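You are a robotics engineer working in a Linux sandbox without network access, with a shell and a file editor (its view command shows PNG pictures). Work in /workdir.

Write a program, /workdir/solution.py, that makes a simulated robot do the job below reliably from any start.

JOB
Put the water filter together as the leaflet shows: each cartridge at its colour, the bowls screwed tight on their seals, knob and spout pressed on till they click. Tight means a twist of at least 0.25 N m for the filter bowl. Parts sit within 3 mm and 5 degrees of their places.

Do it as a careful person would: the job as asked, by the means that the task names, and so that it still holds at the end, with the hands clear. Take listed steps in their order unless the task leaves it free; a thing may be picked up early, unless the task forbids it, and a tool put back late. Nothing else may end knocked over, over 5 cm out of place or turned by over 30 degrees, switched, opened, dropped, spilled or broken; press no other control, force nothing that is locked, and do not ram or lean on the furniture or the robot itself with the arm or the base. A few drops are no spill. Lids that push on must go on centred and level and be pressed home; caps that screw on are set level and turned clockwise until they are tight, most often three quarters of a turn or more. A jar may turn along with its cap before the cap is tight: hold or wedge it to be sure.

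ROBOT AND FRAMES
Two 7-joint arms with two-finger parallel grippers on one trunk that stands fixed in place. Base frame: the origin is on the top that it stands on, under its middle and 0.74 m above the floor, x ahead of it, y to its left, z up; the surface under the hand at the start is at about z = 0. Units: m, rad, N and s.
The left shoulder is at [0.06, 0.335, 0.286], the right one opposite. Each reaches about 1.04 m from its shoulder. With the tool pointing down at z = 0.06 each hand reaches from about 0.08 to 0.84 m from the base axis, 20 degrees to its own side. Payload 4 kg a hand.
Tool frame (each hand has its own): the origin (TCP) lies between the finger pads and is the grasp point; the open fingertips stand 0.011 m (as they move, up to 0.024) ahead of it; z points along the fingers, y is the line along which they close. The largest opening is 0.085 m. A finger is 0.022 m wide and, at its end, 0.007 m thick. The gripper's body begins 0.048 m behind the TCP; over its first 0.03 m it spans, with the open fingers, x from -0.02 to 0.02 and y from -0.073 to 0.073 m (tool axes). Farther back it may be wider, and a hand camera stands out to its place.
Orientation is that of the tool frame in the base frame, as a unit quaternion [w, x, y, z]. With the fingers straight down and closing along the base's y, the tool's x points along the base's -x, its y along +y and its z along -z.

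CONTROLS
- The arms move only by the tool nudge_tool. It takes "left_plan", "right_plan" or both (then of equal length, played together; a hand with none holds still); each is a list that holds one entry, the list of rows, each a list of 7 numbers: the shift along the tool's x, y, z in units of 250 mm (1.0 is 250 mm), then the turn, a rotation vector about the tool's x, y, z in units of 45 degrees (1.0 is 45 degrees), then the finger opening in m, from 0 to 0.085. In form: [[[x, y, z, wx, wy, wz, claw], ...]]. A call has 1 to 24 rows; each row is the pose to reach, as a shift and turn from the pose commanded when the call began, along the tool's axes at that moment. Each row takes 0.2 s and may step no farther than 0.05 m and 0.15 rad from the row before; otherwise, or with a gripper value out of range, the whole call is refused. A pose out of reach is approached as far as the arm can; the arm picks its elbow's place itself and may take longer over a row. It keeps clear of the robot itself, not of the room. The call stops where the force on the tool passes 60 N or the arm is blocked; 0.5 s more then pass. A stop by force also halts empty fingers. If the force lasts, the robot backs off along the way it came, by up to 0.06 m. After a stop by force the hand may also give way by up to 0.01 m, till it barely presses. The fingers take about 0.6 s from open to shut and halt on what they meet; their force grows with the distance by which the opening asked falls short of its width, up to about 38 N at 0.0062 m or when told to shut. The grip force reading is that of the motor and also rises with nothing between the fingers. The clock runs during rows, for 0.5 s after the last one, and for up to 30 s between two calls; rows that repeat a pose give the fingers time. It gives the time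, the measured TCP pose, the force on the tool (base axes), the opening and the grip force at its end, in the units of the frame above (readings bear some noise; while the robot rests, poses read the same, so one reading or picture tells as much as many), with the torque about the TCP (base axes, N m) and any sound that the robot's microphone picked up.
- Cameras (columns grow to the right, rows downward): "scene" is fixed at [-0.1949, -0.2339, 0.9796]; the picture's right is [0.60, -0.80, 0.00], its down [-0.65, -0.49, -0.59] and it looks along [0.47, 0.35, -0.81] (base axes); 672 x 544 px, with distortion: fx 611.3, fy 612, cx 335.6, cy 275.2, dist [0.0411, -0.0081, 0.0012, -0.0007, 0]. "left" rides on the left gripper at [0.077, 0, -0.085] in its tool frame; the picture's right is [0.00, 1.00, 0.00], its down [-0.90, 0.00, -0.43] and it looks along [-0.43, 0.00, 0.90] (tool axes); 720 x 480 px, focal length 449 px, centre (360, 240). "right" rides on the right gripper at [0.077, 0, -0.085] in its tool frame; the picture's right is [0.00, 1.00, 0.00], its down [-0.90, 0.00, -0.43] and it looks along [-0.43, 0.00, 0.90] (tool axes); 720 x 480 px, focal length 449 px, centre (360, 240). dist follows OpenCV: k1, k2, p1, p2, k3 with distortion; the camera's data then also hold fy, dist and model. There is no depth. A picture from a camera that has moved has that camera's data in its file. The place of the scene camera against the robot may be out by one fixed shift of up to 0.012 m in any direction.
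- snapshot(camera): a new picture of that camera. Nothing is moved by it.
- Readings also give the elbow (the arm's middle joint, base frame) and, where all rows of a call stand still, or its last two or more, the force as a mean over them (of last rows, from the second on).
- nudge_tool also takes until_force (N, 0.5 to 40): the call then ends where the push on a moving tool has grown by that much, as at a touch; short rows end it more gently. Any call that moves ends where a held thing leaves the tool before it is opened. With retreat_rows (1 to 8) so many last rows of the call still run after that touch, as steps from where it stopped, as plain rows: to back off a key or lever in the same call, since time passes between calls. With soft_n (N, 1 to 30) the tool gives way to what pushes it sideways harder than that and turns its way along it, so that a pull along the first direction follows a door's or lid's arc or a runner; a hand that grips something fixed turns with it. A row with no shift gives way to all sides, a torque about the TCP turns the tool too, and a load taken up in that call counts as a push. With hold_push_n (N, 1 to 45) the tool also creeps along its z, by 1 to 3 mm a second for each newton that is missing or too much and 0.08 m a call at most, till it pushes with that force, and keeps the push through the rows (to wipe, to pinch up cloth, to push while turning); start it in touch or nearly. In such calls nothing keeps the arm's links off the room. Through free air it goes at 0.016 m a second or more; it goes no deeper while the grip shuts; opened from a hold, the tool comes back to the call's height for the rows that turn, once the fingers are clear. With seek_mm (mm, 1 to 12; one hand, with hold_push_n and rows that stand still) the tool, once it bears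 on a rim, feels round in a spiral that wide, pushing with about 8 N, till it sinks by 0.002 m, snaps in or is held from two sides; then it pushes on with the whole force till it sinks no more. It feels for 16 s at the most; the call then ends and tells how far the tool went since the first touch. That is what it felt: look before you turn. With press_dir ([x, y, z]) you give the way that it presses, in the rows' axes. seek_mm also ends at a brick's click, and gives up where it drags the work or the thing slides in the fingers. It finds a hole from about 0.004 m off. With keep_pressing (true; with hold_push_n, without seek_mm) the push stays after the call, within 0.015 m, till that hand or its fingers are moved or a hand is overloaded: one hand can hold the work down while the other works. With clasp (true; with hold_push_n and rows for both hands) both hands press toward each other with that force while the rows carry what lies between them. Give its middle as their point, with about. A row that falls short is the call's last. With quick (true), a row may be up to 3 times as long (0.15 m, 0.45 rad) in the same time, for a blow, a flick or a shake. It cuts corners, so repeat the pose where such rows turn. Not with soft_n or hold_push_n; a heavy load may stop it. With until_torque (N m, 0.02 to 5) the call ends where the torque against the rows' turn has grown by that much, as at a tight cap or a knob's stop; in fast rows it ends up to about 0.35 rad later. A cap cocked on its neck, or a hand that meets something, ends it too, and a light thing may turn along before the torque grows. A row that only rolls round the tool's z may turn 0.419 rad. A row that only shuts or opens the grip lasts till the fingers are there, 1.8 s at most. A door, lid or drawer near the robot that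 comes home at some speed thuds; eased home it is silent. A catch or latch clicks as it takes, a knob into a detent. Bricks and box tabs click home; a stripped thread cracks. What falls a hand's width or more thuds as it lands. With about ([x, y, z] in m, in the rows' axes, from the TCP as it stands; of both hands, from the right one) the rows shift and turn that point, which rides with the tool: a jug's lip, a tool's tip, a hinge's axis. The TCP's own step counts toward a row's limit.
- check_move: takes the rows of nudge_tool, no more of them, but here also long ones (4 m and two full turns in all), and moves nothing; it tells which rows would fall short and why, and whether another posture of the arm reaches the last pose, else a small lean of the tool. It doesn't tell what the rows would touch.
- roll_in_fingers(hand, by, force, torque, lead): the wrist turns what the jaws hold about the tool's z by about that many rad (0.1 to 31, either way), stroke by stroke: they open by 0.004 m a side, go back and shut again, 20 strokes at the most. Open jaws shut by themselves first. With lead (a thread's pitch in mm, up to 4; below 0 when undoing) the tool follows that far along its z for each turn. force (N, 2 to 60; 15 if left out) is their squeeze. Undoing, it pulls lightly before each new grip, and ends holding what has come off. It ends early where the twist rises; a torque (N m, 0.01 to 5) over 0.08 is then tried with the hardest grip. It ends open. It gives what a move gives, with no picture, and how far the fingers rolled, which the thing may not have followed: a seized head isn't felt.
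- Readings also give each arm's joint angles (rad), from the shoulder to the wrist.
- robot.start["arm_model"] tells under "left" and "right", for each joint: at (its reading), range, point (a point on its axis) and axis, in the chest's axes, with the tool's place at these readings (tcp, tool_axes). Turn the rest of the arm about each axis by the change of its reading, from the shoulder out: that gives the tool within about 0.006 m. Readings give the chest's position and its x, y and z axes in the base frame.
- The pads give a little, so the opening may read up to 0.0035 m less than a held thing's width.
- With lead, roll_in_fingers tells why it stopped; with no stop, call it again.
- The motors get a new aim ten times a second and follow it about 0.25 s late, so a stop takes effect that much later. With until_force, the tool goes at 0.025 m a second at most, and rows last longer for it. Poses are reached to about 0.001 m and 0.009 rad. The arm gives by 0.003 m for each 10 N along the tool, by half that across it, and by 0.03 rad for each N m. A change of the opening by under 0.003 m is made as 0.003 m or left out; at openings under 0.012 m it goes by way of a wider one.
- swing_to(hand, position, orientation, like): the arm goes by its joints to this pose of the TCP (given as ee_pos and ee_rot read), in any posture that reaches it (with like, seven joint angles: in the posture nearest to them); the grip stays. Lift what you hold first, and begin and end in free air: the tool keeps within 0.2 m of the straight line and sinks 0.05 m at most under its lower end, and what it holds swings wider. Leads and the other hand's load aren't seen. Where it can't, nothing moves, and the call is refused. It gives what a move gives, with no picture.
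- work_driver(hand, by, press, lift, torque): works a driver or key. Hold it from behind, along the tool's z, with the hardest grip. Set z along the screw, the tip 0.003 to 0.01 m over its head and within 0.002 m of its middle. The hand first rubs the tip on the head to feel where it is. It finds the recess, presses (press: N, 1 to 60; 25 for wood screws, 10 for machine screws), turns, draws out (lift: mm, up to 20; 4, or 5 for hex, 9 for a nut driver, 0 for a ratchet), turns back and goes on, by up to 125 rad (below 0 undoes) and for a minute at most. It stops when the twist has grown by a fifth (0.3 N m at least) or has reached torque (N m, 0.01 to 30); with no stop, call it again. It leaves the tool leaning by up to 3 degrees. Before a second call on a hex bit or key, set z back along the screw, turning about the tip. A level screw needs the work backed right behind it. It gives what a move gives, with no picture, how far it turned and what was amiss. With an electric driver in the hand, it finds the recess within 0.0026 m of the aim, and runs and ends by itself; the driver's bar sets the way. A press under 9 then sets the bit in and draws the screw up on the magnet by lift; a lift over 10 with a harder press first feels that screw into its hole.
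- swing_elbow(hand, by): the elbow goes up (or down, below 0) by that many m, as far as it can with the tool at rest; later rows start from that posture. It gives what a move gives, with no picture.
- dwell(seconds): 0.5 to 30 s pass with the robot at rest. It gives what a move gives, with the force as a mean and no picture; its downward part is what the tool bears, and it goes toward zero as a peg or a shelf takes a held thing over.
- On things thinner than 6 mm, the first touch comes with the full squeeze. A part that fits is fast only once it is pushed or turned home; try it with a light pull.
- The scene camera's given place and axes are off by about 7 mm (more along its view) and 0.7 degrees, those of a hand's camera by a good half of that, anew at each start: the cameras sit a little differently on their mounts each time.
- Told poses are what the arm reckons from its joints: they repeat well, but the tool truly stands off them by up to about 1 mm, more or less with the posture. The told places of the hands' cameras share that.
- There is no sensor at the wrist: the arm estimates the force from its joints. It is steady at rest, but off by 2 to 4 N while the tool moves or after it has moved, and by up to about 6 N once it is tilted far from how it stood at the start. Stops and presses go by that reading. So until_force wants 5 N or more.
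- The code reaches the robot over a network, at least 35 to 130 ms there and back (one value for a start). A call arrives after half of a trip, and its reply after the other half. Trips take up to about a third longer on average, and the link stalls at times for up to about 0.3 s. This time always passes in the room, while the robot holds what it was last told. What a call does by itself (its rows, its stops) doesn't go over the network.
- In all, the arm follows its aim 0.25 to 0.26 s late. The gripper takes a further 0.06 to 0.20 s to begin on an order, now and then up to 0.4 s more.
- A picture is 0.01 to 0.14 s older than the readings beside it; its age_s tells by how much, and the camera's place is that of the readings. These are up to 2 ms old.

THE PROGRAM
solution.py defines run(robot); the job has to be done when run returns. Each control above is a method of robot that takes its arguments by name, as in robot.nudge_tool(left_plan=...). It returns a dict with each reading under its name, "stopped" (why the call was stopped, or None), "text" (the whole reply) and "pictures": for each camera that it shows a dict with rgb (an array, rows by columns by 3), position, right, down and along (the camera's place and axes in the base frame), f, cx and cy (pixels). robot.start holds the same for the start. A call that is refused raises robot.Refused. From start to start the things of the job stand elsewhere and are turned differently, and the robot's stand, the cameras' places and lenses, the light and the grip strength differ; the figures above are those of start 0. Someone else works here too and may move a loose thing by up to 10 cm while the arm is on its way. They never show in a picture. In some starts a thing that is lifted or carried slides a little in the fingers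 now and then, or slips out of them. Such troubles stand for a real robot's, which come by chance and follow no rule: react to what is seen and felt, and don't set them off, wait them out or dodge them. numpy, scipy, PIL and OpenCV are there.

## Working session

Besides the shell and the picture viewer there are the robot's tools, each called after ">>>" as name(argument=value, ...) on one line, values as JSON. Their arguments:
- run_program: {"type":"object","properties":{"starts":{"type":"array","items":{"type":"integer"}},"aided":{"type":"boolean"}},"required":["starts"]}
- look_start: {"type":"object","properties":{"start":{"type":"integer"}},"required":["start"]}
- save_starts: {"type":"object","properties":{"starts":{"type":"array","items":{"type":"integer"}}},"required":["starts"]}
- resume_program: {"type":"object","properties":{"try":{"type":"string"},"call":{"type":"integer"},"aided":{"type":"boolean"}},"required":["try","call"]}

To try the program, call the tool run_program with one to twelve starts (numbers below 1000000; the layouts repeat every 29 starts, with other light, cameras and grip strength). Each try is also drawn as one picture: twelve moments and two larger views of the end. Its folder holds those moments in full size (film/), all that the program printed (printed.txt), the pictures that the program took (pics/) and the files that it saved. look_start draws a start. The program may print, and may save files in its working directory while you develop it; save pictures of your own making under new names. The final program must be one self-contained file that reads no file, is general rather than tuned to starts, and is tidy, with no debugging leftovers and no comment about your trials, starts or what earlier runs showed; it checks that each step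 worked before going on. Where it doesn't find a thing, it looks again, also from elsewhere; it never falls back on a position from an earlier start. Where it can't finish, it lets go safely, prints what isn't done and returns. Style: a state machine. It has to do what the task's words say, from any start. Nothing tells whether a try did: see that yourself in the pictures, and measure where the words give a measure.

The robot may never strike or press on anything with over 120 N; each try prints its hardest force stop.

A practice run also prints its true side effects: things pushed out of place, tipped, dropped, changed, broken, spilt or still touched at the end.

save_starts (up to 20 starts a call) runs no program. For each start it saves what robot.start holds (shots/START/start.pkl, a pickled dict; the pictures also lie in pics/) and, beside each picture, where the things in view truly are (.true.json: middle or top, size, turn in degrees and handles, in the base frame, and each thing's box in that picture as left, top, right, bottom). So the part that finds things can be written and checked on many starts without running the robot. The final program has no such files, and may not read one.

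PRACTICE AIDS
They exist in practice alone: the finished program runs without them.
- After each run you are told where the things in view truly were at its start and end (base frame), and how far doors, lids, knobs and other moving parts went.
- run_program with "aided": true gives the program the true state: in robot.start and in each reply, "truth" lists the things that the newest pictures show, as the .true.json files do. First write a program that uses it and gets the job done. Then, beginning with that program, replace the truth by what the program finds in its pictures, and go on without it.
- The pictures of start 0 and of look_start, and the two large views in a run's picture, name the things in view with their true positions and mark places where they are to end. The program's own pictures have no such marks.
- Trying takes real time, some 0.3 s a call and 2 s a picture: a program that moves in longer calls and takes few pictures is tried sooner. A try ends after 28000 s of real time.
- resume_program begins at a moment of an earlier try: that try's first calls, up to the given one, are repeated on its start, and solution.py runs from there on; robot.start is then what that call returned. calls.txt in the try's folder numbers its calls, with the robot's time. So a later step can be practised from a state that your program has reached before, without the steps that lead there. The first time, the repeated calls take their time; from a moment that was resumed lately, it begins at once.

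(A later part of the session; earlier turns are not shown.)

```bash
cd /workdir && wc -l src/* && cat src/00_head* src/10_geometry* src/20_arm*
```

```text
    12 src/00_head.py
   171 src/10_geometry.py
   395 src/20_arm.py
    89 src/30_views.py
   207 src/32_outlines.py
   139 src/40_things.py
   237 src/45_finding.py
   177 src/50_scene.py
   160 src/55_plans.py
   563 src/60_job.py
  2150 total
"""Puts the water filter together: seals, cartridges, bowls, knob and spout, in the leaflet's order."""

import contextlib
import itertools
import math

import cv2
import numpy as np
from scipy.interpolate import CubicSpline
from scipy.ndimage import gaussian_filter1d
from scipy.spatial.transform import Rotation

# ---------------------------------------------------------------- geometry
# Poses are 4 x 4 matrices. Every helper takes stacks of its arguments too.

UP = np.array([0.0, 0.0, 1.0])
DOWNWARD = np.diag([-1.0, 1.0, -1.0])
HANDS = ("left", "right")


class Setback(Exception):
    """A step did not work as planned; the job looks again and goes on."""


class Slip(Setback):
    """The held part has left the hand."""


def ramp(value, low, high):
    return np.clip((value - low) / (high - low), 0.0, 1.0)


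def norm(v):
    return np.linalg.norm(v, axis=-1)


def unit(v):
    v = np.asarray(v, float)
    return v / np.maximum(norm(v), 1e-12)[..., None]


def wrap(angle):
    return (angle + np.pi) % (2 * np.pi) - np.pi


def turn(vector):
    vector = np.asarray(vector, float)
    flat = Rotation.from_rotvec(vector.reshape(-1, 3)).as_matrix()
    return flat.reshape(vector.shape[:-1] + (3, 3))


def turn_vector(matrix):
    flat = Rotation.from_matrix(matrix.reshape(-1, 3, 3)).as_rotvec()
    return flat.reshape(matrix.shape[:-2] + (3,))


def spin(angle):
    return turn(np.multiply.outer(angle, UP))


def lean(angle):
    return turn(np.multiply.outer(angle, [0.0, 1.0, 0.0]))


def least_turn(a, b):
    """The smallest rotation vector that takes direction a to direction b."""
    cross = np.cross(a, b)
    angle = np.arctan2(norm(cross), np.sum(a * b, axis=-1))
    return unit(cross + [0.0, 1e-11, 0.0]) * angle[..., None]


def pose(position=(0.0, 0.0, 0.0), axes=np.eye(3)):
    position, axes = np.asarray(position, float), np.asarray(axes, float)
    shape = np.broadcast_shapes(position.shape[:-1], axes.shape[:-2])
    out = np.zeros(shape + (4, 4))
    out[..., :3, :3], out[..., :3, 3], out[..., 3, 3] = axes, position, 1.0
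    return out


def along(position, direction):
    """A pose whose z axis points in the direction."""
    return pose(position, turn(least_turn(UP, unit(direction))))


def origin(frame):
    return frame[..., :3, 3]


def axis(frame, index=2):
    return frame[..., :3, index]


def heading(vector):
    return np.arctan2(vector[..., 1], vector[..., 0])


def slant(frame):
    """The angle between a frame's z axis and straight up."""
    return np.arccos(np.clip(frame[..., 2, 2], -1.0, 1.0))


def shifted(frame, shift):
    return pose(origin(frame) + shift, frame[..., :3, :3])


def raised(frame, height):
    return shifted(frame, np.multiply.outer(height, UP))


def carry(frame, points):
    """Points given in a frame, in the frame's parent."""
    points = np.asarray(points, float)
    if points.ndim == 1:
        return frame[..., :3, :3] @ points + origin(frame)
    return points @ np.swapaxes(frame[..., :3, :3], -1, -2) + origin(frame)[..., None, :]


def inverse(frame):
    return np.linalg.inv(frame)


def between(a, b, share):
    """Poses on the straight way from a to b."""
    share = np.asarray(share, float)[..., None]
    twist = turn_vector(np.swapaxes(a[..., :3, :3], -1, -2) @ b[..., :3, :3])
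    return pose(origin(a) + share * (origin(b) - origin(a)), a[..., :3, :3] @ turn(share * twist))


def apart(a, b):
    """The distance and the angle between two poses."""
    relative = inverse(a) @ b
    return norm(origin(relative)), norm(turn_vector(relative[..., :3, :3]))


class Rod:
    """A solid cylinder."""

    def __init__(self, a, b, radius):
        a, b = np.asarray(a, float), np.asarray(b, float)
        self.middle, self.axis, self.half, self.radius = (a + b) / 2, unit(b - a), norm(b - a) / 2, radius
        self.bound = math.hypot(self.half, radius)

    def distance(self, points):
        offset = points - self.middle
        height = offset @ self.axis
        side = np.sqrt(np.maximum(np.einsum("...i,...i", offset, offset) - height ** 2, 0.0)) - self.radius
        end = np.abs(height) - self.half
        return np.hypot(np.maximum(side, 0.0), np.maximum(end, 0.0)) + np.minimum(np.maximum(side, end), 0.0)

    def corners(self):
        ring = self.radius * axis(spin(np.arange(16) * np.pi / 8), 0)
        return carry(along(self.middle, self.axis), np.vstack([ring - self.half * UP, ring + self.half * UP]))


class Block:
    """A solid box between two corners given in a frame."""

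    def __init__(self, frame, low, high):
        low, high = np.asarray(low, float), np.asarray(high, float)
        self.middle, self.axes, self.half = carry(frame, (low + high) / 2), frame[:3, :3], (high - low) / 2
        self.bound = norm(self.half)

    def distance(self, points):
        over = np.abs((points - self.middle) @ self.axes) - self.half
        return norm(np.maximum(over, 0.0)) + np.minimum(over.max(axis=-1), 0.0)

    def corners(self):
        return self.middle + (np.array(list(itertools.product((-1, 1), repeat=3))) * self.half) @ self.axes.T


def clearance(centres, radii, solids, care=0.06):
    """The least gap between sets of balls (..., n, 3) and the solids, counted up to care."""
    flat = centres.reshape(-1, 3)
    sizes = np.broadcast_to(radii, centres.shape[:-1]).ravel()
    gap = np.full(len(flat), care)
    square = np.einsum("ij,ij->i", flat, flat)
    for solid in solids:
        reach = solid.bound + care + sizes
        near = np.flatnonzero(square - 2 * flat @ solid.middle + solid.middle @ solid.middle < reach * reach)
        gap[near] = np.minimum(gap[near], solid.distance(flat[near]) - sizes[near])
    return gap.reshape(centres.shape[:-1]).min(axis=-1, initial=care)


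# ---------------------------------------------------------------- the arms

FULL_OPENING = 0.085
NO_LOAD = np.zeros((0, 4))
LINK_RADII = np.array([0.055] * 4 + [0.064] + [0.055] * 5)
WRIST_BACK = 0.3095
CAMERA_MOUNT = pose([0.0768, 0.0, -0.0845], lean(-math.asin(0.43)) @ spin(np.pi / 2))
MAST = [Rod([0, 0, 0], [0, 0, 0.05], 0.052), Block(pose(), [-0.12, -0.03, 0.0], [0.06, 0.03, 0.125]),
        Rod([0.0, 0, 0.11], [-0.15, 0, 0.7], 0.024), Block(pose(), [-0.19, -0.08, 0.68], [-0.03, 0.08, 0.93])]


def fingertip(opening):
    """How far the fingertips stand ahead of the TCP."""
    side = max(opening / 2 - 0.0049, 0.0)
    return min(math.sqrt(0.0571 ** 2 - side ** 2) - 0.032, 0.024)


def hand_balls(opening):
    """Balls (x, y, z, radius) that fill the hand and the wrist; those of the fingertips come first."""
    tip, half = fingertip(opening), opening / 2
    pairs = [(x, half + 0.0035, tip - back, 0.0037) for x in (-0.008, 0.008) for back in (0.0037, 0.014)]
    pairs += [(x, half + 0.007, tip - 0.027, 0.007) for x in (-0.005, 0.005)]
    pairs += [(0.0, half + 0.013, tip - 0.045, 0.016), (0.0, 0.033 + opening / 4, -0.062, 0.021),
              (0.0, 0.018, -0.069, 0.021), (0.0, 0.04, -0.095, 0.024), (0.052, 0.022, -0.17, 0.03)]
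    balls = [(x, sign * y, z, r) for x, y, z, r in pairs for sign in (-1, 1)]
    balls += [(0.085, 0.0, -0.1, 0.028), (0.0, 0.0, -0.115, 0.042)]
    balls += [(0.0, 0.0, -back, 0.048) for back in (0.155, 0.205, 0.255, WRIST_BACK)]
    return np.array(balls)


class Chain:
    """The kinematics of one arm, for many postures at once."""

    def __init__(self, model, chest):
        self.rest = np.array(model["at"])
        self.low, self.high = np.array(model["range"]).T
        self.points = carry(chest, model["point"])
        self.axes = unit(np.array(model["axis"]) @ chest[:3, :3].T)
        self.tool = chest @ pose(model["tcp"], np.array(model["tool_axes"]).T)
        self.shoulder = np.append(self.points[0, :2], self.points[1, 2])
        self.cross = np.swapaxes(np.cross(self.axes[:, None], np.eye(3)), 1, 2)

    def forward(self, joints):
        """The tool's poses, and the joints' points and axes."""
        change = joints - self.rest
        sines, cosines = np.sin(change)[..., None, None], np.cos(change)[..., None, None]
        turns = np.eye(3) + sines * self.cross + (1 - cosines) * (self.cross @ self.cross)
        points, axes = np.empty((2, len(joints), 7, 3))
        rotation, shift = np.eye(3), np.zeros(3)
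        for j in range(7):
            points[:, j], axes[:, j] = rotation @ self.points[j] + shift, rotation @ self.axes[j]
            rotation = rotation @ turns[:, j]
            shift = points[:, j] - rotation @ self.points[j]
        return pose(shift, rotation) @ self.tool, points, axes

    def step(self, joints, goals, damping, pull=None):
        """One least-motion step toward the goals, and the error before it."""
        tool, points, axes = self.forward(joints)
        twist = turn_vector(goals[:, :3, :3] @ np.swapaxes(tool[:, :3, :3], 1, 2))
        error = np.concatenate([origin(goals) - origin(tool), 0.3 * twist], axis=1)
        moves = np.concatenate([np.cross(axes, origin(tool)[:, None] - points), 0.3 * axes], axis=2)
        free = np.zeros_like(joints) if pull is None else pull
        wanted = error - np.einsum("kj,kji->ki", free, moves)
        gram = np.swapaxes(moves, 1, 2) @ moves + damping ** 2 * np.eye(6)
        change = free + (moves @ np.linalg.solve(gram, wanted[..., None]))[..., 0]
        return joints + change / np.maximum(np.abs(change).max(axis=1, keepdims=True) / 0.5, 1.0), norm(error)

    def solve(self, goals):
        """Elbow-up postures for tool poses, and the room left to their joints (negative out of reach)."""
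        wrist = origin(goals) - WRIST_BACK * axis(goals)
        joints = np.tile([0.0, 0.4, 0.0, 1.7, 0.0, 1.0, 0.0], (len(goals), 1))
        joints[:, 0] = heading(wrist - self.shoulder) * np.sign(self.axes[0, 2])
        for count in range(26):
            tool, _, axes = self.forward(joints)
            upright = turn(least_turn(axis(tool), axis(goals)))
            roll = turn_vector(goals[:, :3, :3] @ np.swapaxes(upright @ tool[:, :3, :3], 1, 2))
            sense = np.sum(axes[:, 6] * axis(tool), axis=1)
            joints[:, 6] = wrap(joints[:, 6] + sense * np.sum(roll * axis(goals), axis=1))
            pull = -0.5 * joints * np.eye(7)[2] if count < 20 else None
            joints, error = self.step(joints, goals, 0.03 if count < 12 else 0.008, pull)
        return joints, np.where(error < 0.001, self.room(joints), -1.0)

    def follow(self, joints, paths):
        """The postures that the arm takes along paths (k, n, 4, 4), and how far it falls short."""
        joints = np.broadcast_to(joints, (len(paths), 7))
        postures, short = np.empty(paths.shape[:2] + (7,)), np.empty(paths.shape[:2])
        for i in range(paths.shape[1]):
            for _ in range(3):
                joints, short[:, i] = self.step(joints, paths[:, i], 0.004)
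                if short[:, i].max() < 0.0015:
                    break
            postures[:, i] = joints
        return postures, short

    def room(self, joints):
        """How far, in rad, postures are from the nearest end of a joint or from a stretched arm."""
        ends = np.minimum(joints - self.low, self.high - joints).min(axis=-1)
        return np.minimum(ends, (joints[..., 3] - 0.15) / 2)

    def link_balls(self, joints):
        """The centres of balls that fill the upper arm and the forearm."""
        points = self.forward(joints.reshape(-1, 7))[1]
        shares = np.linspace(0.25, 1.0, 5)[:, None]
        links = [points[:, a, None] + shares * (points[:, b, None] - points[:, a, None]) for a, b in ((1, 3), (3, 5))]
        return np.concatenate(links, axis=1).reshape(joints.shape[:-1] + (10, 3))

    def pedestal(self):
        return Rod(self.shoulder * [1, 1, 0], self.shoulder + 0.05 * UP, 0.052)

    def column(self):
        """The pedestal with the upper arm standing on it."""
        return Rod(self.shoulder * [1, 1, 0], self.shoulder + 0.48 * UP, 0.062)

    def solids(self, joints):
        tool, points, _ = (part[0] for part in self.forward(joints[None]))
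        return [self.pedestal(), Rod(points[1], points[3] + 0.05 * unit(points[3] - points[1]), 0.058),
                Rod(points[3], points[5] + 0.04 * unit(points[5] - points[3]), 0.055),
                Rod(points[5], carry(tool, [0, 0, -0.15]), 0.05),
                Block(tool, [-0.04, -0.075, -0.2], [0.11, 0.075, 0.02])]

    def arcs(self, start, goal, long_roll, progress):
        """Poses from start to goal whose wrist circles the shoulder, rolling the short or the long way."""
        wrists = [origin(end) - WRIST_BACK * axis(end) - self.shoulder for end in (start, goal)]
        bearings, radii = [heading(w) for w in wrists], [norm(w[:2]) for w in wrists]
        first, last = (spin(-bearing) @ end[:3, :3] for bearing, end in zip(bearings, (start, goal)))
        swing = least_turn(first[:, 2], last[:, 2])
        roll = turn_vector((turn(swing) @ first).T @ last)[2]
        roll -= long_roll * math.copysign(2 * np.pi, roll)
        bearing = bearings[0] + progress * wrap(bearings[1] - bearings[0])
        axes = spin(bearing) @ turn(np.multiply.outer(progress, swing)) @ first @ spin(progress * roll)
        radius = radii[0] + progress * (radii[1] - radii[0])
        places = self.shoulder + radius[..., None] * axis(spin(bearing), 0) + WRIST_BACK * axis(axes)
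        places[..., 2] = start[2, 3] + progress * (goal[2, 3] - start[2, 3])
        return pose(places, axes)


class Arm:
    """One arm of the robot: its readings and its moves."""

    def __init__(self, rig, name):
        start = rig.reading
        self.rig, self.name = rig, name
        self.chain = Chain(start["arm_model"][name], pose(start["chest position"], np.array(start["chest axes"]).T))
        self.opening = FULL_OPENING
        self.load = NO_LOAD
        self.lens = pose()
        self.parked = False

    def read(self, quantity):
        return np.array(self.rig.reading[f"{self.name}_{quantity}"], float)

    @property
    def tool(self):
        return pose(self.read("ee_pos"), Rotation.from_quat(np.roll(self.read("ee_rot"), -1)).as_matrix())

    @property
    def joints(self):
        return self.read("joint angles")

    @property
    def width(self):
        return float(self.read("grip_width"))

    @property
    def squeeze(self):
        return float(self.read("finger_force"))

    @property
    def other(self):
        return self.rig.arms[HANDS[1 - HANDS.index(self.name)]]

    def rows(self, poses):
        relative = inverse(self.tool) @ poses
        twists = turn_vector(relative[:, :3, :3])
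        for i in range(1, len(twists)):
            around = twists[i] - 2 * np.pi * unit(twists[i])
            if norm(around - twists[i - 1]) < norm(twists[i] - twists[i - 1]):
                twists[i] = around
        table = np.column_stack([origin(relative) / 0.25, twists / (np.pi / 4), np.full(len(poses), self.opening)])
        return {f"{self.name}_plan": [table.tolist()]}

    def command(self, control, **arguments):
        try:
            reply = getattr(self.rig.robot, control)(**arguments)
        except self.rig.robot.Refused as refusal:
            raise Setback(f"{control} was refused: {refusal}") from None
        if "left_ee_pos" in reply:
            self.rig.reading = reply
        self.rig.clicks += any(sound in str(reply.get("heard")) for sound in ("snap", "click"))
        if len(self.load) and "left the tool" in str(reply.get("stopped")):
            self.load = NO_LOAD
            raise Slip(f"the part slipped out of the {self.name} hand")
        return reply

    def snapshot(self):
        return View(self.command("snapshot", camera=self.name)["pictures"][self.name], self)

    def nudge(self, poses, **options):
        return self.command("nudge_tool", **self.rows(poses), **options)

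    def grip(self, opening, rows=1):
        self.opening = float(np.clip(opening, 0.0, FULL_OPENING))
        return self.nudge(np.tile(self.tool, (rows, 1, 1)))

    def play(self, path, step=0.045, twist=0.135, **options):
        """Goes along a path in even rows; returns the reply of the last call."""
        path = np.concatenate([self.tool[None], path])
        lengths, angles = apart(path[:-1], path[1:])
        clock = np.append(0.0, np.cumsum(np.maximum(np.maximum(lengths / step, angles / twist), 1e-6)))
        count = math.ceil(clock[-1])
        where = np.interp(np.arange(1, count + 1) * clock[-1] / count, clock, np.arange(len(path)))
        index = np.minimum(where.astype(int), len(path) - 2)
        poses = between(path[index], path[index + 1], where - index)
        for chunk in np.array_split(poses, math.ceil(count / 22)):
            reply = self.nudge(chunk, **options)
            if reply["stopped"] or "out of reach" in reply["text"]:
                break
        return reply

    def slide(self, goal, step=0.03, **options):
        return self.play(goal[None], step, 0.1, **options)

    def glide(self, goal):
        """Goes straight to a pose in free air, unless it is there."""
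        distance, angle = apart(self.tool, goal)
        if distance > 0.003 or angle > 0.015:
            self.arrive(self.slide(goal, 0.04), goal, 0.012)

    def settle(self, goal):
        """Goes straight to a pose and takes up what is left over."""
        for _ in range(3):
            self.arrive(self.slide(goal), goal, 0.012)
            distance, angle = apart(self.tool, goal)
            if distance < 0.0006 and angle < 0.006:
                break

    def feel(self, goal, force=6):
        """Goes slowly toward a pose until it touches something; returns how far short of the pose it ends."""
        reply = self.slide(goal, 0.004, until_force=force)
        if not reply["stopped"]:
            self.arrive(reply, goal)
        return float(apart(self.tool, goal)[0])

    def arrive(self, reply, goal, slack=0.006):
        if reply["stopped"]:
            raise Setback(f"the {self.name} hand was stopped: {reply['stopped']}")
        distance, angle = apart(self.tool, goal)
        if distance > slack or angle > 0.03 + 3 * slack:
            raise Setback(f"the {self.name} hand fell short by {distance:.3f} m and {angle:.2f} rad")

    def neighbours(self):
        """The mast, and the room that the other arm takes when it is parked."""
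        other = self.other
        return MAST + (other.chain.solids(other.joints) if other.parked else [other.chain.column()])

    def hand_gap(self, tools, solids, opening=None, load=None):
        """The gap that the hand and its load keep to the solids and to the rest of the robot."""
        balls = np.vstack([hand_balls(self.opening if opening is None else opening),
                           self.load if load is None else load])
        return clearance(carry(tools, balls[:, :3]), balls[:, 3], solids + self.neighbours() + [self.chain.pedestal()])

    def link_gap(self, postures, solids):
        return clearance(self.chain.link_balls(postures), LINK_RADII, solids + self.neighbours())

    def passable(self, path):
        """Whether the robot itself expects to get along the path."""
        picks = np.unique(np.linspace(0, len(path) - 1, 22).round().astype(int))
        return "fall short" not in self.command("check_move", **self.rows(path[picks]))["text"]

    def feasible(self, joints, paths, solids):
        """The postures along paths (k, n, 4, 4) from a posture, and which of them the arm can take."""
        postures, short = self.chain.follow(joints, paths)
        good = (short < 0.002) & (self.chain.room(postures) > min(0.04, np.min(self.chain.room(joints)) - 0.02))
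        good &= self.link_gap(postures, solids) > min(0.005, np.min(self.link_gap(joints, solids)) - 0.002)
        good[:, 1:] &= np.abs(np.diff(postures, axis=1)).max(axis=2) < 0.6
        return postures, good

    def routes(self, start, joints, goal, solids):
        """Yields clear paths of the tool from start to goal with their last postures, the lowest first."""
        clock = np.linspace(0.0, 1.0, 36)
        hump = np.clip(np.minimum(clock, 1 - clock) / 0.2, 0.0, 1.0)
        progress = np.array([np.clip((clock - a) / (1 - a - b), 0.0, 1.0)
                             for a, b in ((0, 0), (0.2, 0), (0, 0.2), (0.2, 0.2))])
        flat = np.concatenate([self.chain.arcs(start, goal, long_roll, progress) for long_roll in (0, 1)])
        ends = self.hand_gap(np.stack([start, goal]), solids) - 0.002
        away = [norm(origin(flat) - origin(end)) for end in (start, goal)]
        for climb in (0.0, 0.03, 0.06, 0.1, 0.15, 0.21, 0.28, 0.36):
            rise = hump * np.maximum(min(start[2, 3], goal[2, 3]) + climb - flat[..., 2, 3], 0.0)
            if climb and not rise.any():
                continue
            paths = raised(flat, rise)
            needed = np.minimum(0.022, np.minimum(*(end + 0.15 * np.maximum(far, rise - 0.08)
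                                                    for end, far in zip(ends, away))))
            paths = paths[(self.hand_gap(paths, solids) >= needed).all(axis=1)]
            if len(paths):
                postures, good = self.feasible(joints, paths, solids)
                effort = np.abs(np.diff(postures, axis=1)).sum(axis=(1, 2))
                for k in sorted(np.flatnonzero(good.all(axis=1)), key=lambda k: effort[k])[:2]:
                    yield paths[k], postures[k, -1]

    def exits(self, tool, joints, solids):
        """Straight ways from a pose out into free air: the poses and postures at their ends, and their costs."""
        inward = unit((self.chain.shoulder - origin(tool)) * [1, 1, 0])
        ways = unit([UP, -axis(tool), UP - 0.9 * axis(tool), UP + inward, UP - inward])
        lengths = np.array([0.0, 0.02, 0.04, 0.07, 0.1, 0.14, 0.18, 0.23, 0.28])
        tools = shifted(tool, ways[:, None] * lengths[:, None])
        postures, good = self.feasible(joints, tools, solids)
        gaps = self.hand_gap(tools, solids)
        good = np.logical_and.accumulate(good & (gaps > min(gaps[0, 0], 0.01) - 0.002), axis=1) & (gaps > 0.03)
        good[1:, 0] = False
        return tools[good], postures[good], (lengths + 0.05 * np.arange(len(ways))[:, None])[good]

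    def swing_way(self, start, joints, goal, solids):
        """A clear swing of the joints: the pose at which it begins, its postures and the pose at its end; or None."""
        upright, room = self.chain.solve(goal[None])
        outs, firsts, out_costs = self.exits(start, joints, solids)
        ins, lasts, in_costs = self.exits(goal, upright[0], solids)
        pairs, chance = np.argsort(out_costs[:, None] + in_costs, axis=None), np.random.default_rng(0)
        for number, detour in enumerate((0.0, 0.0, 0.15, 0.3, 0.3, 0.5, 0.5) if room[0] > 0 and len(pairs) else ()):
            i, j = divmod(pairs[np.sort(chance.integers(len(pairs), size=30))] if number else pairs[:20], len(ins))
            vias = (firsts[i] + lasts[j]) / 2 + detour * chance.normal(size=(len(i), 7))
            postures = np.hstack([np.linspace(a, b, 16, axis=1) for a, b in ((firsts[i], vias), (vias, lasts[j]))])
            tools = self.chain.forward(postures.reshape(-1, 7))[0].reshape(len(i), -1, 4, 4)
            clear = (self.hand_gap(tools, solids) > 0.028) & (self.link_gap(postures, solids) > 0.012)
            for k in np.flatnonzero(clear.all(axis=1) & (self.chain.room(vias) > 0.05)):
                return outs[i[k]], [vias[k], lasts[j[k]]][not detour:], ins[j[k]]
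        return None

    def has_way(self, start, goal, solids):
        """Whether the arm, standing upright at start, would get to the goal."""
        joints = self.chain.solve(start[None])[0][0]
        return bool(self.swing_way(start, joints, goal, solids) or next(self.routes(start, joints, goal, solids), None))

    def swing(self, posture):
        """Goes by the joints, in legs short enough to keep to the even way between the two postures."""
        legs = np.linspace(self.joints, posture, math.ceil(np.abs(posture - self.joints)[:6].max()) + 1)[1:]
        for joints, tool in zip(legs, self.chain.forward(legs)[0]):
            turning = np.roll(Rotation.from_matrix(tool[:3, :3]).as_quat(), 1)
            self.arrive(self.command("swing_to", hand=self.name, position=origin(tool).tolist(),
                                     orientation=turning.tolist(), like=joints.tolist()), tool, 0.02)

    def travel(self, goal, solids):
        """Takes the hand to a pose through free air; False if there is no way.

        Along a path of the tool the arm drifts from its upright posture; where it would go too far, it swings instead.
        """
        solids = solids + self.other.chain.solids(self.other.joints)
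        routes = list(itertools.islice(self.routes(self.tool, self.joints, goal, solids), 2))
        upright, room = (item[0] for item in self.chain.solve(goal[None]))
        for strict in (True, False):
            for path, posture in routes:
                drifted = abs(posture[2]) > 0.7 or abs(posture[4] - upright[4]) > 1.3
                cramped = self.chain.room(posture) < min(room, 0.3) - 0.08
                if not (strict and (drifted or cramped)) and self.passable(path):
                    self.parked = False
                    self.arrive(self.play(path), goal, 0.04)
                    self.glide(goal)
                    return True
            if strict and (way := self.swing_way(self.tool, self.joints, goal, solids)):
                self.parked = False
                self.glide(way[0])
                for posture in way[1]:
                    self.swing(posture)
                self.glide(way[2])
                self.glide(goal)
                return True
        return False

    def strain(self, tools, solids, opening, load=NO_LOAD, margin=0.002):
        """The cost of holding each row of poses (k, n, 4, 4), endless where it can't be done, and the first postures."""
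        cost, postures = np.full(len(tools), np.inf), np.zeros((len(tools), 7))
        wrists = norm(origin(tools) - WRIST_BACK * axis(tools) - self.chain.shoulder)
        able = np.flatnonzero(((wrists > 0.24) & (wrists < 0.74)).all(axis=1))
        gap = self.hand_gap(tools[able], solids, opening, load).min(axis=1)
        able, gap = able[gap > margin], gap[gap > margin]
        if len(able):
            joints, room = self.chain.solve(tools[able, 0])
            rest, short = self.chain.follow(joints, tools[able])
            room = np.minimum(room, np.where(short.max(axis=1) < 0.002, self.chain.room(rest).min(axis=1), -1.0))
            links = self.link_gap(rest, solids).min(axis=1)
            price = 3 * ramp(gap, 0.016, 0.0) + 2 * ramp(room, 0.35, 0.0) + ramp(links, 0.04, 0.0)
            price += self.rig.whim * self.rig.chance.random(len(able))
            cost[able], postures[able] = np.where((room > 0.045) & (links > 0.008), price, np.inf), joints
        return cost, postures


class Rig:
    """The robot with its latest reading. Whim blurs the costs of poses, so that a second try goes another way."""

    def __init__(self, robot):
        self.robot, self.reading, self.clicks = robot, robot.start, 0
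        self.whim, self.chance = 0.0, np.random.default_rng(0)
        self.arms = {name: Arm(self, name) for name in HANDS}
```

```bash
cd /workdir && cat src/30_views* src/32_outlines*
```

```text
# ---------------------------------------------------------------- pictures

def sample(image, pixels):
    """The picture's values at any stack of pixels; zero outside."""
    flat = np.clip(pixels.reshape(-1, 2), -9.0, 9999.0).astype(np.float32)
    grid = np.resize(flat, (len(flat) // 512 + 1, 512, 2))
    values = cv2.remap(image, grid, None, cv2.INTER_LINEAR)
    return values.reshape((-1,) + image.shape[2:])[:len(flat)].reshape(pixels.shape[:-1] + image.shape[2:])


def finger_hulls(opening):
    """Corner points, in the tool's frame, of the fingers and the links that carry them."""
    tip, half = fingertip(opening), opening / 2
    pad = [(0.0115, half + out, tip - back) for out in (-0.001, 0.0085) for back in (-0.001, 0.04)]
    back = [(0.0135, half + out, tip - back) for out, back in ((0.0, 0.036), (0.009, 0.012), (0.024, 0.04), (0.0, 0.05))]
    link = [(0.02, half + 0.026, tip - 0.036), (0.02, half - 0.004, tip - 0.036), (0.02, 0.005, -0.062),
            (0.02, 0.075, -0.055)]
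    return [np.array([(a * x, b * y, z) for x, y, z in hull for a in (-1, 1)])
            for hull in (pad, back, link) for b in (-1, 1)]


def colour_layers(rgb):
    """Brightness against the table's wood, and for each colour how far each pixel has it (0 to 1)."""
    red, green, blue = np.moveaxis(np.log(rgb), 2, 0)
    tints = np.dstack([red - blue, red + blue - 2 * green, (red + green + blue) / 3])
    wooden = (tints[::4, ::4, 0] > 0.38) & (np.abs(tints[::4, ::4, 1]) < 0.2)
    wood = np.median(tints[::4, ::4][wooden], axis=0) if wooden.sum() > 200 else np.float32([0.57, 0.0, 4.6])
    neutral = float(np.clip(wood[0] - 0.4, 0.1, 0.3))
    cold = (wood[0] - tints[..., 0]) / (wood[0] - neutral)
    purple, light = tints[..., 1] - wood[1], tints[..., 2] - wood[2]
    pigment = (1 - cold) * np.exp(light)
    layers = {"red": ramp(purple, 0.15, 0.45) * ramp(-cold, 0.0, 0.3),
              "green": ramp(-purple, 0.2, 0.6) * ramp(green - red, -0.05, 0.1)}
    layers["blue"] = ramp(blue - red + neutral, 0.22, 0.45) * (1 - layers["green"])
    plain = 1 - np.max(list(layers.values()), axis=0)
    layers["grey"] = plain * ramp(cold, 0.2, 0.55) * ramp(pigment, 0.6, 0.35)
    layers["bright"] = ramp(light, -1.2, 1.2)
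    return light, layers


class View:
    """One picture of a hand's camera."""

    def __init__(self, picture, arm):
        axes = Rotation.from_matrix(np.array([picture[key] for key in ("right", "down", "along")]).T).as_matrix()
        self.told, self.arm, self.tool, self.opening = pose(picture["position"], axes), arm, arm.tool, arm.width
        self.focal, self.centre = picture["f"], np.array([picture["cx"], picture["cy"]]) - 0.5
        self.robot = MAST + [arm.chain.pedestal()] + arm.other.chain.solids(arm.other.joints)
        self.rgb = cv2.GaussianBlur(picture["rgb"].astype(np.float32), (0, 0), 0.7)
        self.light, self.layers = colour_layers(cv2.GaussianBlur(self.rgb, (0, 0), 0.7) + 6)

    @property
    def camera(self):
        return self.told @ self.arm.lens

    def move(self, change):
        """Takes the view over into another measure of the room."""
        self.told, self.tool = change @ self.told, change @ self.tool

    def pixels(self, seen):
        """The pixels of points given in the camera's frame."""
        return seen[..., :2] / np.maximum(seen[..., 2:], 0.005) * self.focal + self.centre

    def project(self, points):
        return self.pixels(carry(inverse(self.camera), points))

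    def at_height(self, pixels, height):
        """The points at that height that the pixels show."""
        rays = np.column_stack([(pixels - self.centre) / self.focal, np.ones(len(pixels))]) @ self.camera[:3, :3].T
        return origin(self.camera) + rays * (height - self.camera[2, 3]) / np.minimum(rays[:, 2:], -0.05)

    def clear(self, solids=()):
        """One where neither the robot nor any of the solids is in the picture, else zero."""
        mask = np.ones(self.light.shape, np.float32)
        hulls = [carry(self.tool, hull) for hull in finger_hulls(self.opening)]
        for hull in hulls + [solid.corners() for solid in self.robot + list(solids)]:
            seen = carry(inverse(self.camera), hull)
            front, behind = seen[seen[:, 2] > 0.01], seen[seen[:, 2] <= 0.01]
            shares = (front[:, None, 2:] - 0.01) / (front[:, None, 2:] - behind[:, 2:])
            seen = np.vstack([front, (front[:, None] + shares * (behind - front[:, None])).reshape(-1, 3)])
            if len(seen):
                cv2.fillConvexPoly(mask, cv2.convexHull(np.clip(self.pixels(seen), -3e4, 3e4).astype(np.int32)), 0.0)
        return cv2.erode(mask, np.ones((7, 7), np.uint8), borderValue=0.0)

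    def shows(self, points, margin):
        """Which of the points are in the picture with that much around them."""
        room = cv2.distanceTransform(self.clear().astype(np.uint8), cv2.DIST_L2, 3)
        return sample(room, self.project(points)) * norm(points - origin(self.camera)) > margin * self.focal

# ---------------------------------------------------------------- outlines
# An outline, seen from eyes (k, 1, 3) given in its own frame, returns its points, their outward directions and the
# stretch of outline that each stands for, which is nil where the point is hidden.

BATCH = 1000


class Turned:
    """A body turned about z. Its profile lists (radius, height) with the material on the left.

    The corners listed as creases show where both their faces do, or from all sides if the body is clear.
    """

    def __init__(self, profile, count=40, creases=(), only=None, place=(0.0, 0.0, 0.0), clear=False):
        self.profile, self.place, self.clear = np.array(profile, float), np.array(place, float), clear
        steps = np.diff(self.profile, axis=0)
        self.normals = unit(steps[:, ::-1] * [1, -1])
        self.radial = axis(spin((np.arange(count) + 0.5) * 2 * np.pi / count), 0)
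        convex = np.sum(self.normals[:-1] * steps[1:], axis=1) < 0
        self.rims = [(i + 1, convex[i], i + 1 in creases) for i in range(len(convex)) if only is None or i + 1 in only]
        counts = np.round(norm(steps) / self.profile[:, 0].max() * count / 8).astype(int)
        self.walls = [(i, n) for i, n in enumerate(counts) if n and abs(self.normals[i, 0]) > 0.5 and only is None]

    def __call__(self, eyes):
        eyes, pieces = eyes - self.place, []
        for i, convex, crease in self.rims:
            points = self.profile[i, 0] * self.radial + self.profile[i, 1] * UP
            faces = [across * self.radial + upward * UP for across, upward in self.normals[i - 1:i + 1]]
            first, second = (np.sum(face * (eyes - points), axis=-1) > 0 for face in faces)
            shown = (first ^ second) & convex | (first & second | self.clear) & crease
            stretch = np.cross(UP, self.radial) * 2 * np.pi * self.profile[i, 0] / len(points)
            pieces.append((points, sum(faces), stretch * shown[..., None]))
        for i, count in self.walls:
            step, (across, upward) = (self.profile[i + 1] - self.profile[i]) / count, self.normals[i]
            radii, heights = (self.profile[i] + np.outer(np.arange(count) + 0.5, step)).T[..., None]
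            cosine = (self.profile[i] @ self.normals[i] - upward * eyes[..., 2]) / (across * norm(eyes[..., :2]) + 1e-12)
            for side in (-1, 1):
                angle = heading(eyes) + side * np.arccos(np.clip(cosine, -1, 1))
                radial = np.stack([np.cos(angle), np.sin(angle), 0 * angle], axis=-1)
                stretch = (step[0] * radial + step[1] * UP) * (np.abs(cosine) < 1)[..., None]
                pieces.append((radii * radial + heights * UP, radial * across, stretch))
        points, outward, stretch = joined(pieces)
        return points + self.place, outward, stretch


class Tube:
    """A bent tube along a line of points."""

    def __init__(self, line, radius):
        self.middles, self.steps, self.radius = (line[1:] + line[:-1]) / 2, np.diff(line, axis=0), radius

    def __call__(self, eyes):
        across = unit(np.cross(self.steps, self.middles - eyes))
        return joined([(self.middles + side * self.radius * across, side * across, self.steps) for side in (-1, 1)])


class Border:
    """The straight edges of a flat face, given by its corners."""

    def __init__(self, corners, spacing=0.012, sides=None):
        corners, pieces = np.array(corners, float), []
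        for i in range(len(corners)) if sides is None else sides:
            edge = corners[(i + 1) % len(corners)] - corners[i]
            count = math.ceil(norm(edge) / spacing)
            points = corners[i] + np.outer((np.arange(count) + 0.5) / count, edge)
            pieces.append((points[None], corners[i] + edge / 2 - corners.mean(axis=0), edge / count))
        self.piece = joined(pieces)

    def __call__(self, eyes):
        return joined([(self.piece[0] + 0 * eyes, *self.piece[1:])])


def joined(pieces):
    return tuple(np.concatenate(arrays, axis=1) for arrays in zip(*(np.broadcast_arrays(*piece) for piece in pieces)))


def cylinder(radius, length, count=40, **options):
    return Turned([(0.0, 0.0), (radius, 0.0), (radius, length), (0.0, length)], count, **options)


def rectangle(low, high, height, **options):
    return Border([(low[0], low[1], height), (high[0], low[1], height), (high[0], high[1], height),
                   (low[0], high[1], height)], **options)


def trace(view, outlines, frames):
    """Outlines at frames (k, 4, 4) in a view: their points, and those points' pixels, normals and lengths."""
    relative = inverse(view.camera) @ frames
    points, outward, stretch = joined([outline(origin(inverse(relative))[:, None]) for outline in outlines])
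    seen, rotation = carry(relative, points), np.swapaxes(relative[:, :3, :3], 1, 2)
    plane = np.cross(stretch @ rotation, seen)
    plane *= np.sign(np.sum(plane * (outward @ rotation), axis=-1))[..., None]
    lengths = norm(plane[..., :2]) * view.focal / np.maximum(seen[..., 2], 0.005) ** 2 * (seen[..., 2] > 0.02)
    return points, view.pixels(seen), unit(plane[..., :2]), lengths


def contrast(view, clear, layer, outlines, frames, gap):
    """How much of each outline has the colour inside and not outside, and how much of it is in sight, as shares."""
    if len(frames) > BATCH:
        return np.hstack([contrast(view, clear, layer, outlines, frames[i:i + BATCH], gap)
                          for i in range(0, len(frames), BATCH)])
    _, pixels, normals, lengths = trace(view, outlines, frames)
    step = normals * np.maximum(gap * view.focal / norm(origin(frames) - origin(view.camera)), 1.5)[:, None, None]
    shown = lengths * sample(clear, pixels + step) / np.maximum(lengths.sum(axis=1, keepdims=True), 1e-9)
    match = sample(view.layers[layer], pixels - step) * (1 - sample(view.layers[layer], pixels + step))
    return (shown * match).sum(axis=1), shown.sum(axis=1)


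class Sighting:
    """The edges of a view within reach of an outline: those of a colour's layer, or without one, any."""

    def __init__(self, view, clear, layer, outlines, frame, reach):
        points, pixels, normals, lengths = (item[0] for item in trace(view, outlines, frame[None]))
        shown = (lengths > 0.05) & (sample(clear, pixels) > 0.99)
        self.view, self.points, self.pixels, self.normals = view, points[shown], pixels[shown], normals[shown]
        self.weights = np.minimum(lengths[shown], 6.0) / 6.0
        self.span = max(reach * view.focal / np.median(norm(carry(frame, points) - origin(view.camera))), 2.0)
        count = round(2 * min(self.span, 60.0))
        offsets = np.arange(-count - 2, count + 3) / 2
        beside = np.multiply.outer([-1.0, 0.0, 1.0], self.normals[:, ::-1] * [1, -1])
        places = (self.pixels + beside)[:, :, None] + offsets[:, None] * self.normals[:, None]
        lines = sample(view.layers[layer] if layer else view.rgb, places).mean(axis=0)
        drop = lines[:, :-2] - lines[:, 2:]
        strength = drop / 0.06 if layer else norm(drop) / (1.5 + 0.035 * lines[:, 1:-1].mean(axis=2))
        before, here, after = strength[:, :-2], strength[:, 1:-1], strength[:, 2:]
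        self.peaks = np.where((here >= before) & (here > after), here, 0.0).astype(np.float32)
        between_samples = 0.25 * (before - after) / np.minimum(before - 2 * here + after, -1e-6)
        self.offsets = offsets[2:-2] + np.clip(between_samples, -0.25, 0.25)

    def shifts(self, frame):
        """How far each point of the outline moves outward, in pixels, when it is put at that frame."""
        return np.sum((self.view.project(carry(frame, self.points)) - self.pixels) * self.normals, axis=1)

    def strongest(self):
        """For each point, the offset of the likeliest edge, and whether there is one."""
        merit = self.peaks * (self.peaks > 1) / (1 + (self.offsets / self.span) ** 2)
        best = (np.arange(len(merit)), merit.argmax(axis=1))
        return self.offsets[best], merit[best] > 0

    def votes(self, shifts, blur):
        """How much of the outline lies on edges for each row of shifts, give or take that many pixels."""
        spread = gaussian_filter1d(ramp(self.peaks, 0.6, 2.0), 2 * blur, axis=1, mode="constant") * 5 * blur
        table = np.pad(np.tanh(1.3 * spread), ((0, 0), (1, 1))) * self.weights[:, None].astype(np.float32)
        columns = np.clip(2 * shifts + table.shape[1] / 2, 0, table.shape[1] - 1).astype(np.int32)
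        return table.ravel()[columns + np.arange(len(table), dtype=np.int32) * table.shape[1]].sum(axis=1)


def moved(frame, change):
    """The frame shifted and turned by six numbers along its own axes."""
    return frame @ pose(change[:3], turn(change[3:]))


def hunt(sightings, slopes, state):
    """The step from a state that lays most of the outlines on edges: a swarm of tries that draws ever closer."""
    weight = sum(sighting.weights.sum() for sighting in sightings)
    stiffness = sum(slope.T * sighting.weights @ slope / sighting.span ** 2 for sighting, slope in zip(sightings, slopes))
    chance, steps = np.random.default_rng(0), np.zeros((1, len(state)))
    for width in (0.45, 0.2, 0.12, 0.07, 0.04):
        spread = np.linalg.cholesky(np.linalg.inv(stiffness / weight * len(state) / (2 * width) ** 2 + np.eye(len(state)) / (2 * width)))
        tries = np.resize(steps, (2000, len(state))) + chance.normal(size=(2000, len(state))) @ spread.T
        steps = np.vstack([steps, tries]).astype(np.float32)
        merit = sum(sighting.votes(steps @ slope.T.astype(np.float32), max(0.4 * width * sighting.span, 0.8))
                    for sighting, slope in zip(sightings, slopes))
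        steps = steps[np.argsort(0.01 * weight * np.sum((state + steps) ** 2, axis=1) - merit)[:60]]
    return steps[0]


def fit(views, stages, frame, play, solids=(), calibrate=False):
    """Lays outlines on the edges of views. Play says how far the frame may be off along and about its own axes.

    Each stage is outlines, a layer (or None) and a reach in m. Returns the frame and the share of the outline in
    sight that lies on an edge. With calibrate, the way the camera sits on its mount is fitted as well.
    """
    arm, clears = views[0].arm, [view.clear(solids) for view in views]
    play = np.append(play, [0.006] * 3 + [0.01] * 3 if calibrate else [0.0] * 6)
    basis, lens, state, share = np.diag(play)[:, play > 0], arm.lens, np.zeros(np.count_nonzero(play)), 0.0

    def placed(values):
        change = basis @ values
        arm.lens = moved(lens, change[6:])
        return moved(frame, change[:6])

    def shifts(values):
        current = placed(values)
        return np.concatenate([sighting.shifts(current) for sighting in sightings])

    def slopes():
        return np.column_stack([shifts(state + 1e-3 * step) for step in np.eye(len(state))]) / 1e-3 - shifts(state)[:, None] / 1e-3

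    for outlines, layer, reach in stages:
        sightings = [Sighting(view, clear, layer, outlines, placed(state), reach) for view, clear in zip(views, clears)]
        sizes = [len(sighting.points) for sighting in sightings]
        offsets, hits = (np.concatenate(items) for items in zip(*(sighting.strongest() for sighting in sightings)))
        if hits.sum() < 8:
            return placed(0 * state), 0.0
        if layer is None and reach > 0.002:
            state = state + hunt(sightings, np.split(slopes(), np.cumsum(sizes)[:-1]), state)
            continue
        weights = np.concatenate([sighting.weights for sighting in sightings])
        scale = np.repeat([sighting.span for sighting in sightings], sizes) / 4
        for _ in range(5):
            miss, slope = shifts(state) - offsets, slopes()
            trust = weights * hits / (scale ** 2 + miss ** 2)
            state = state - np.linalg.solve(slope.T * trust @ slope + np.eye(len(state)), slope.T @ (trust * miss) + state)
        share = np.sum(weights * hits * (np.abs(shifts(state) - offsets) < 2.5 * scale)) / weights.sum()
    return placed(state), share
```

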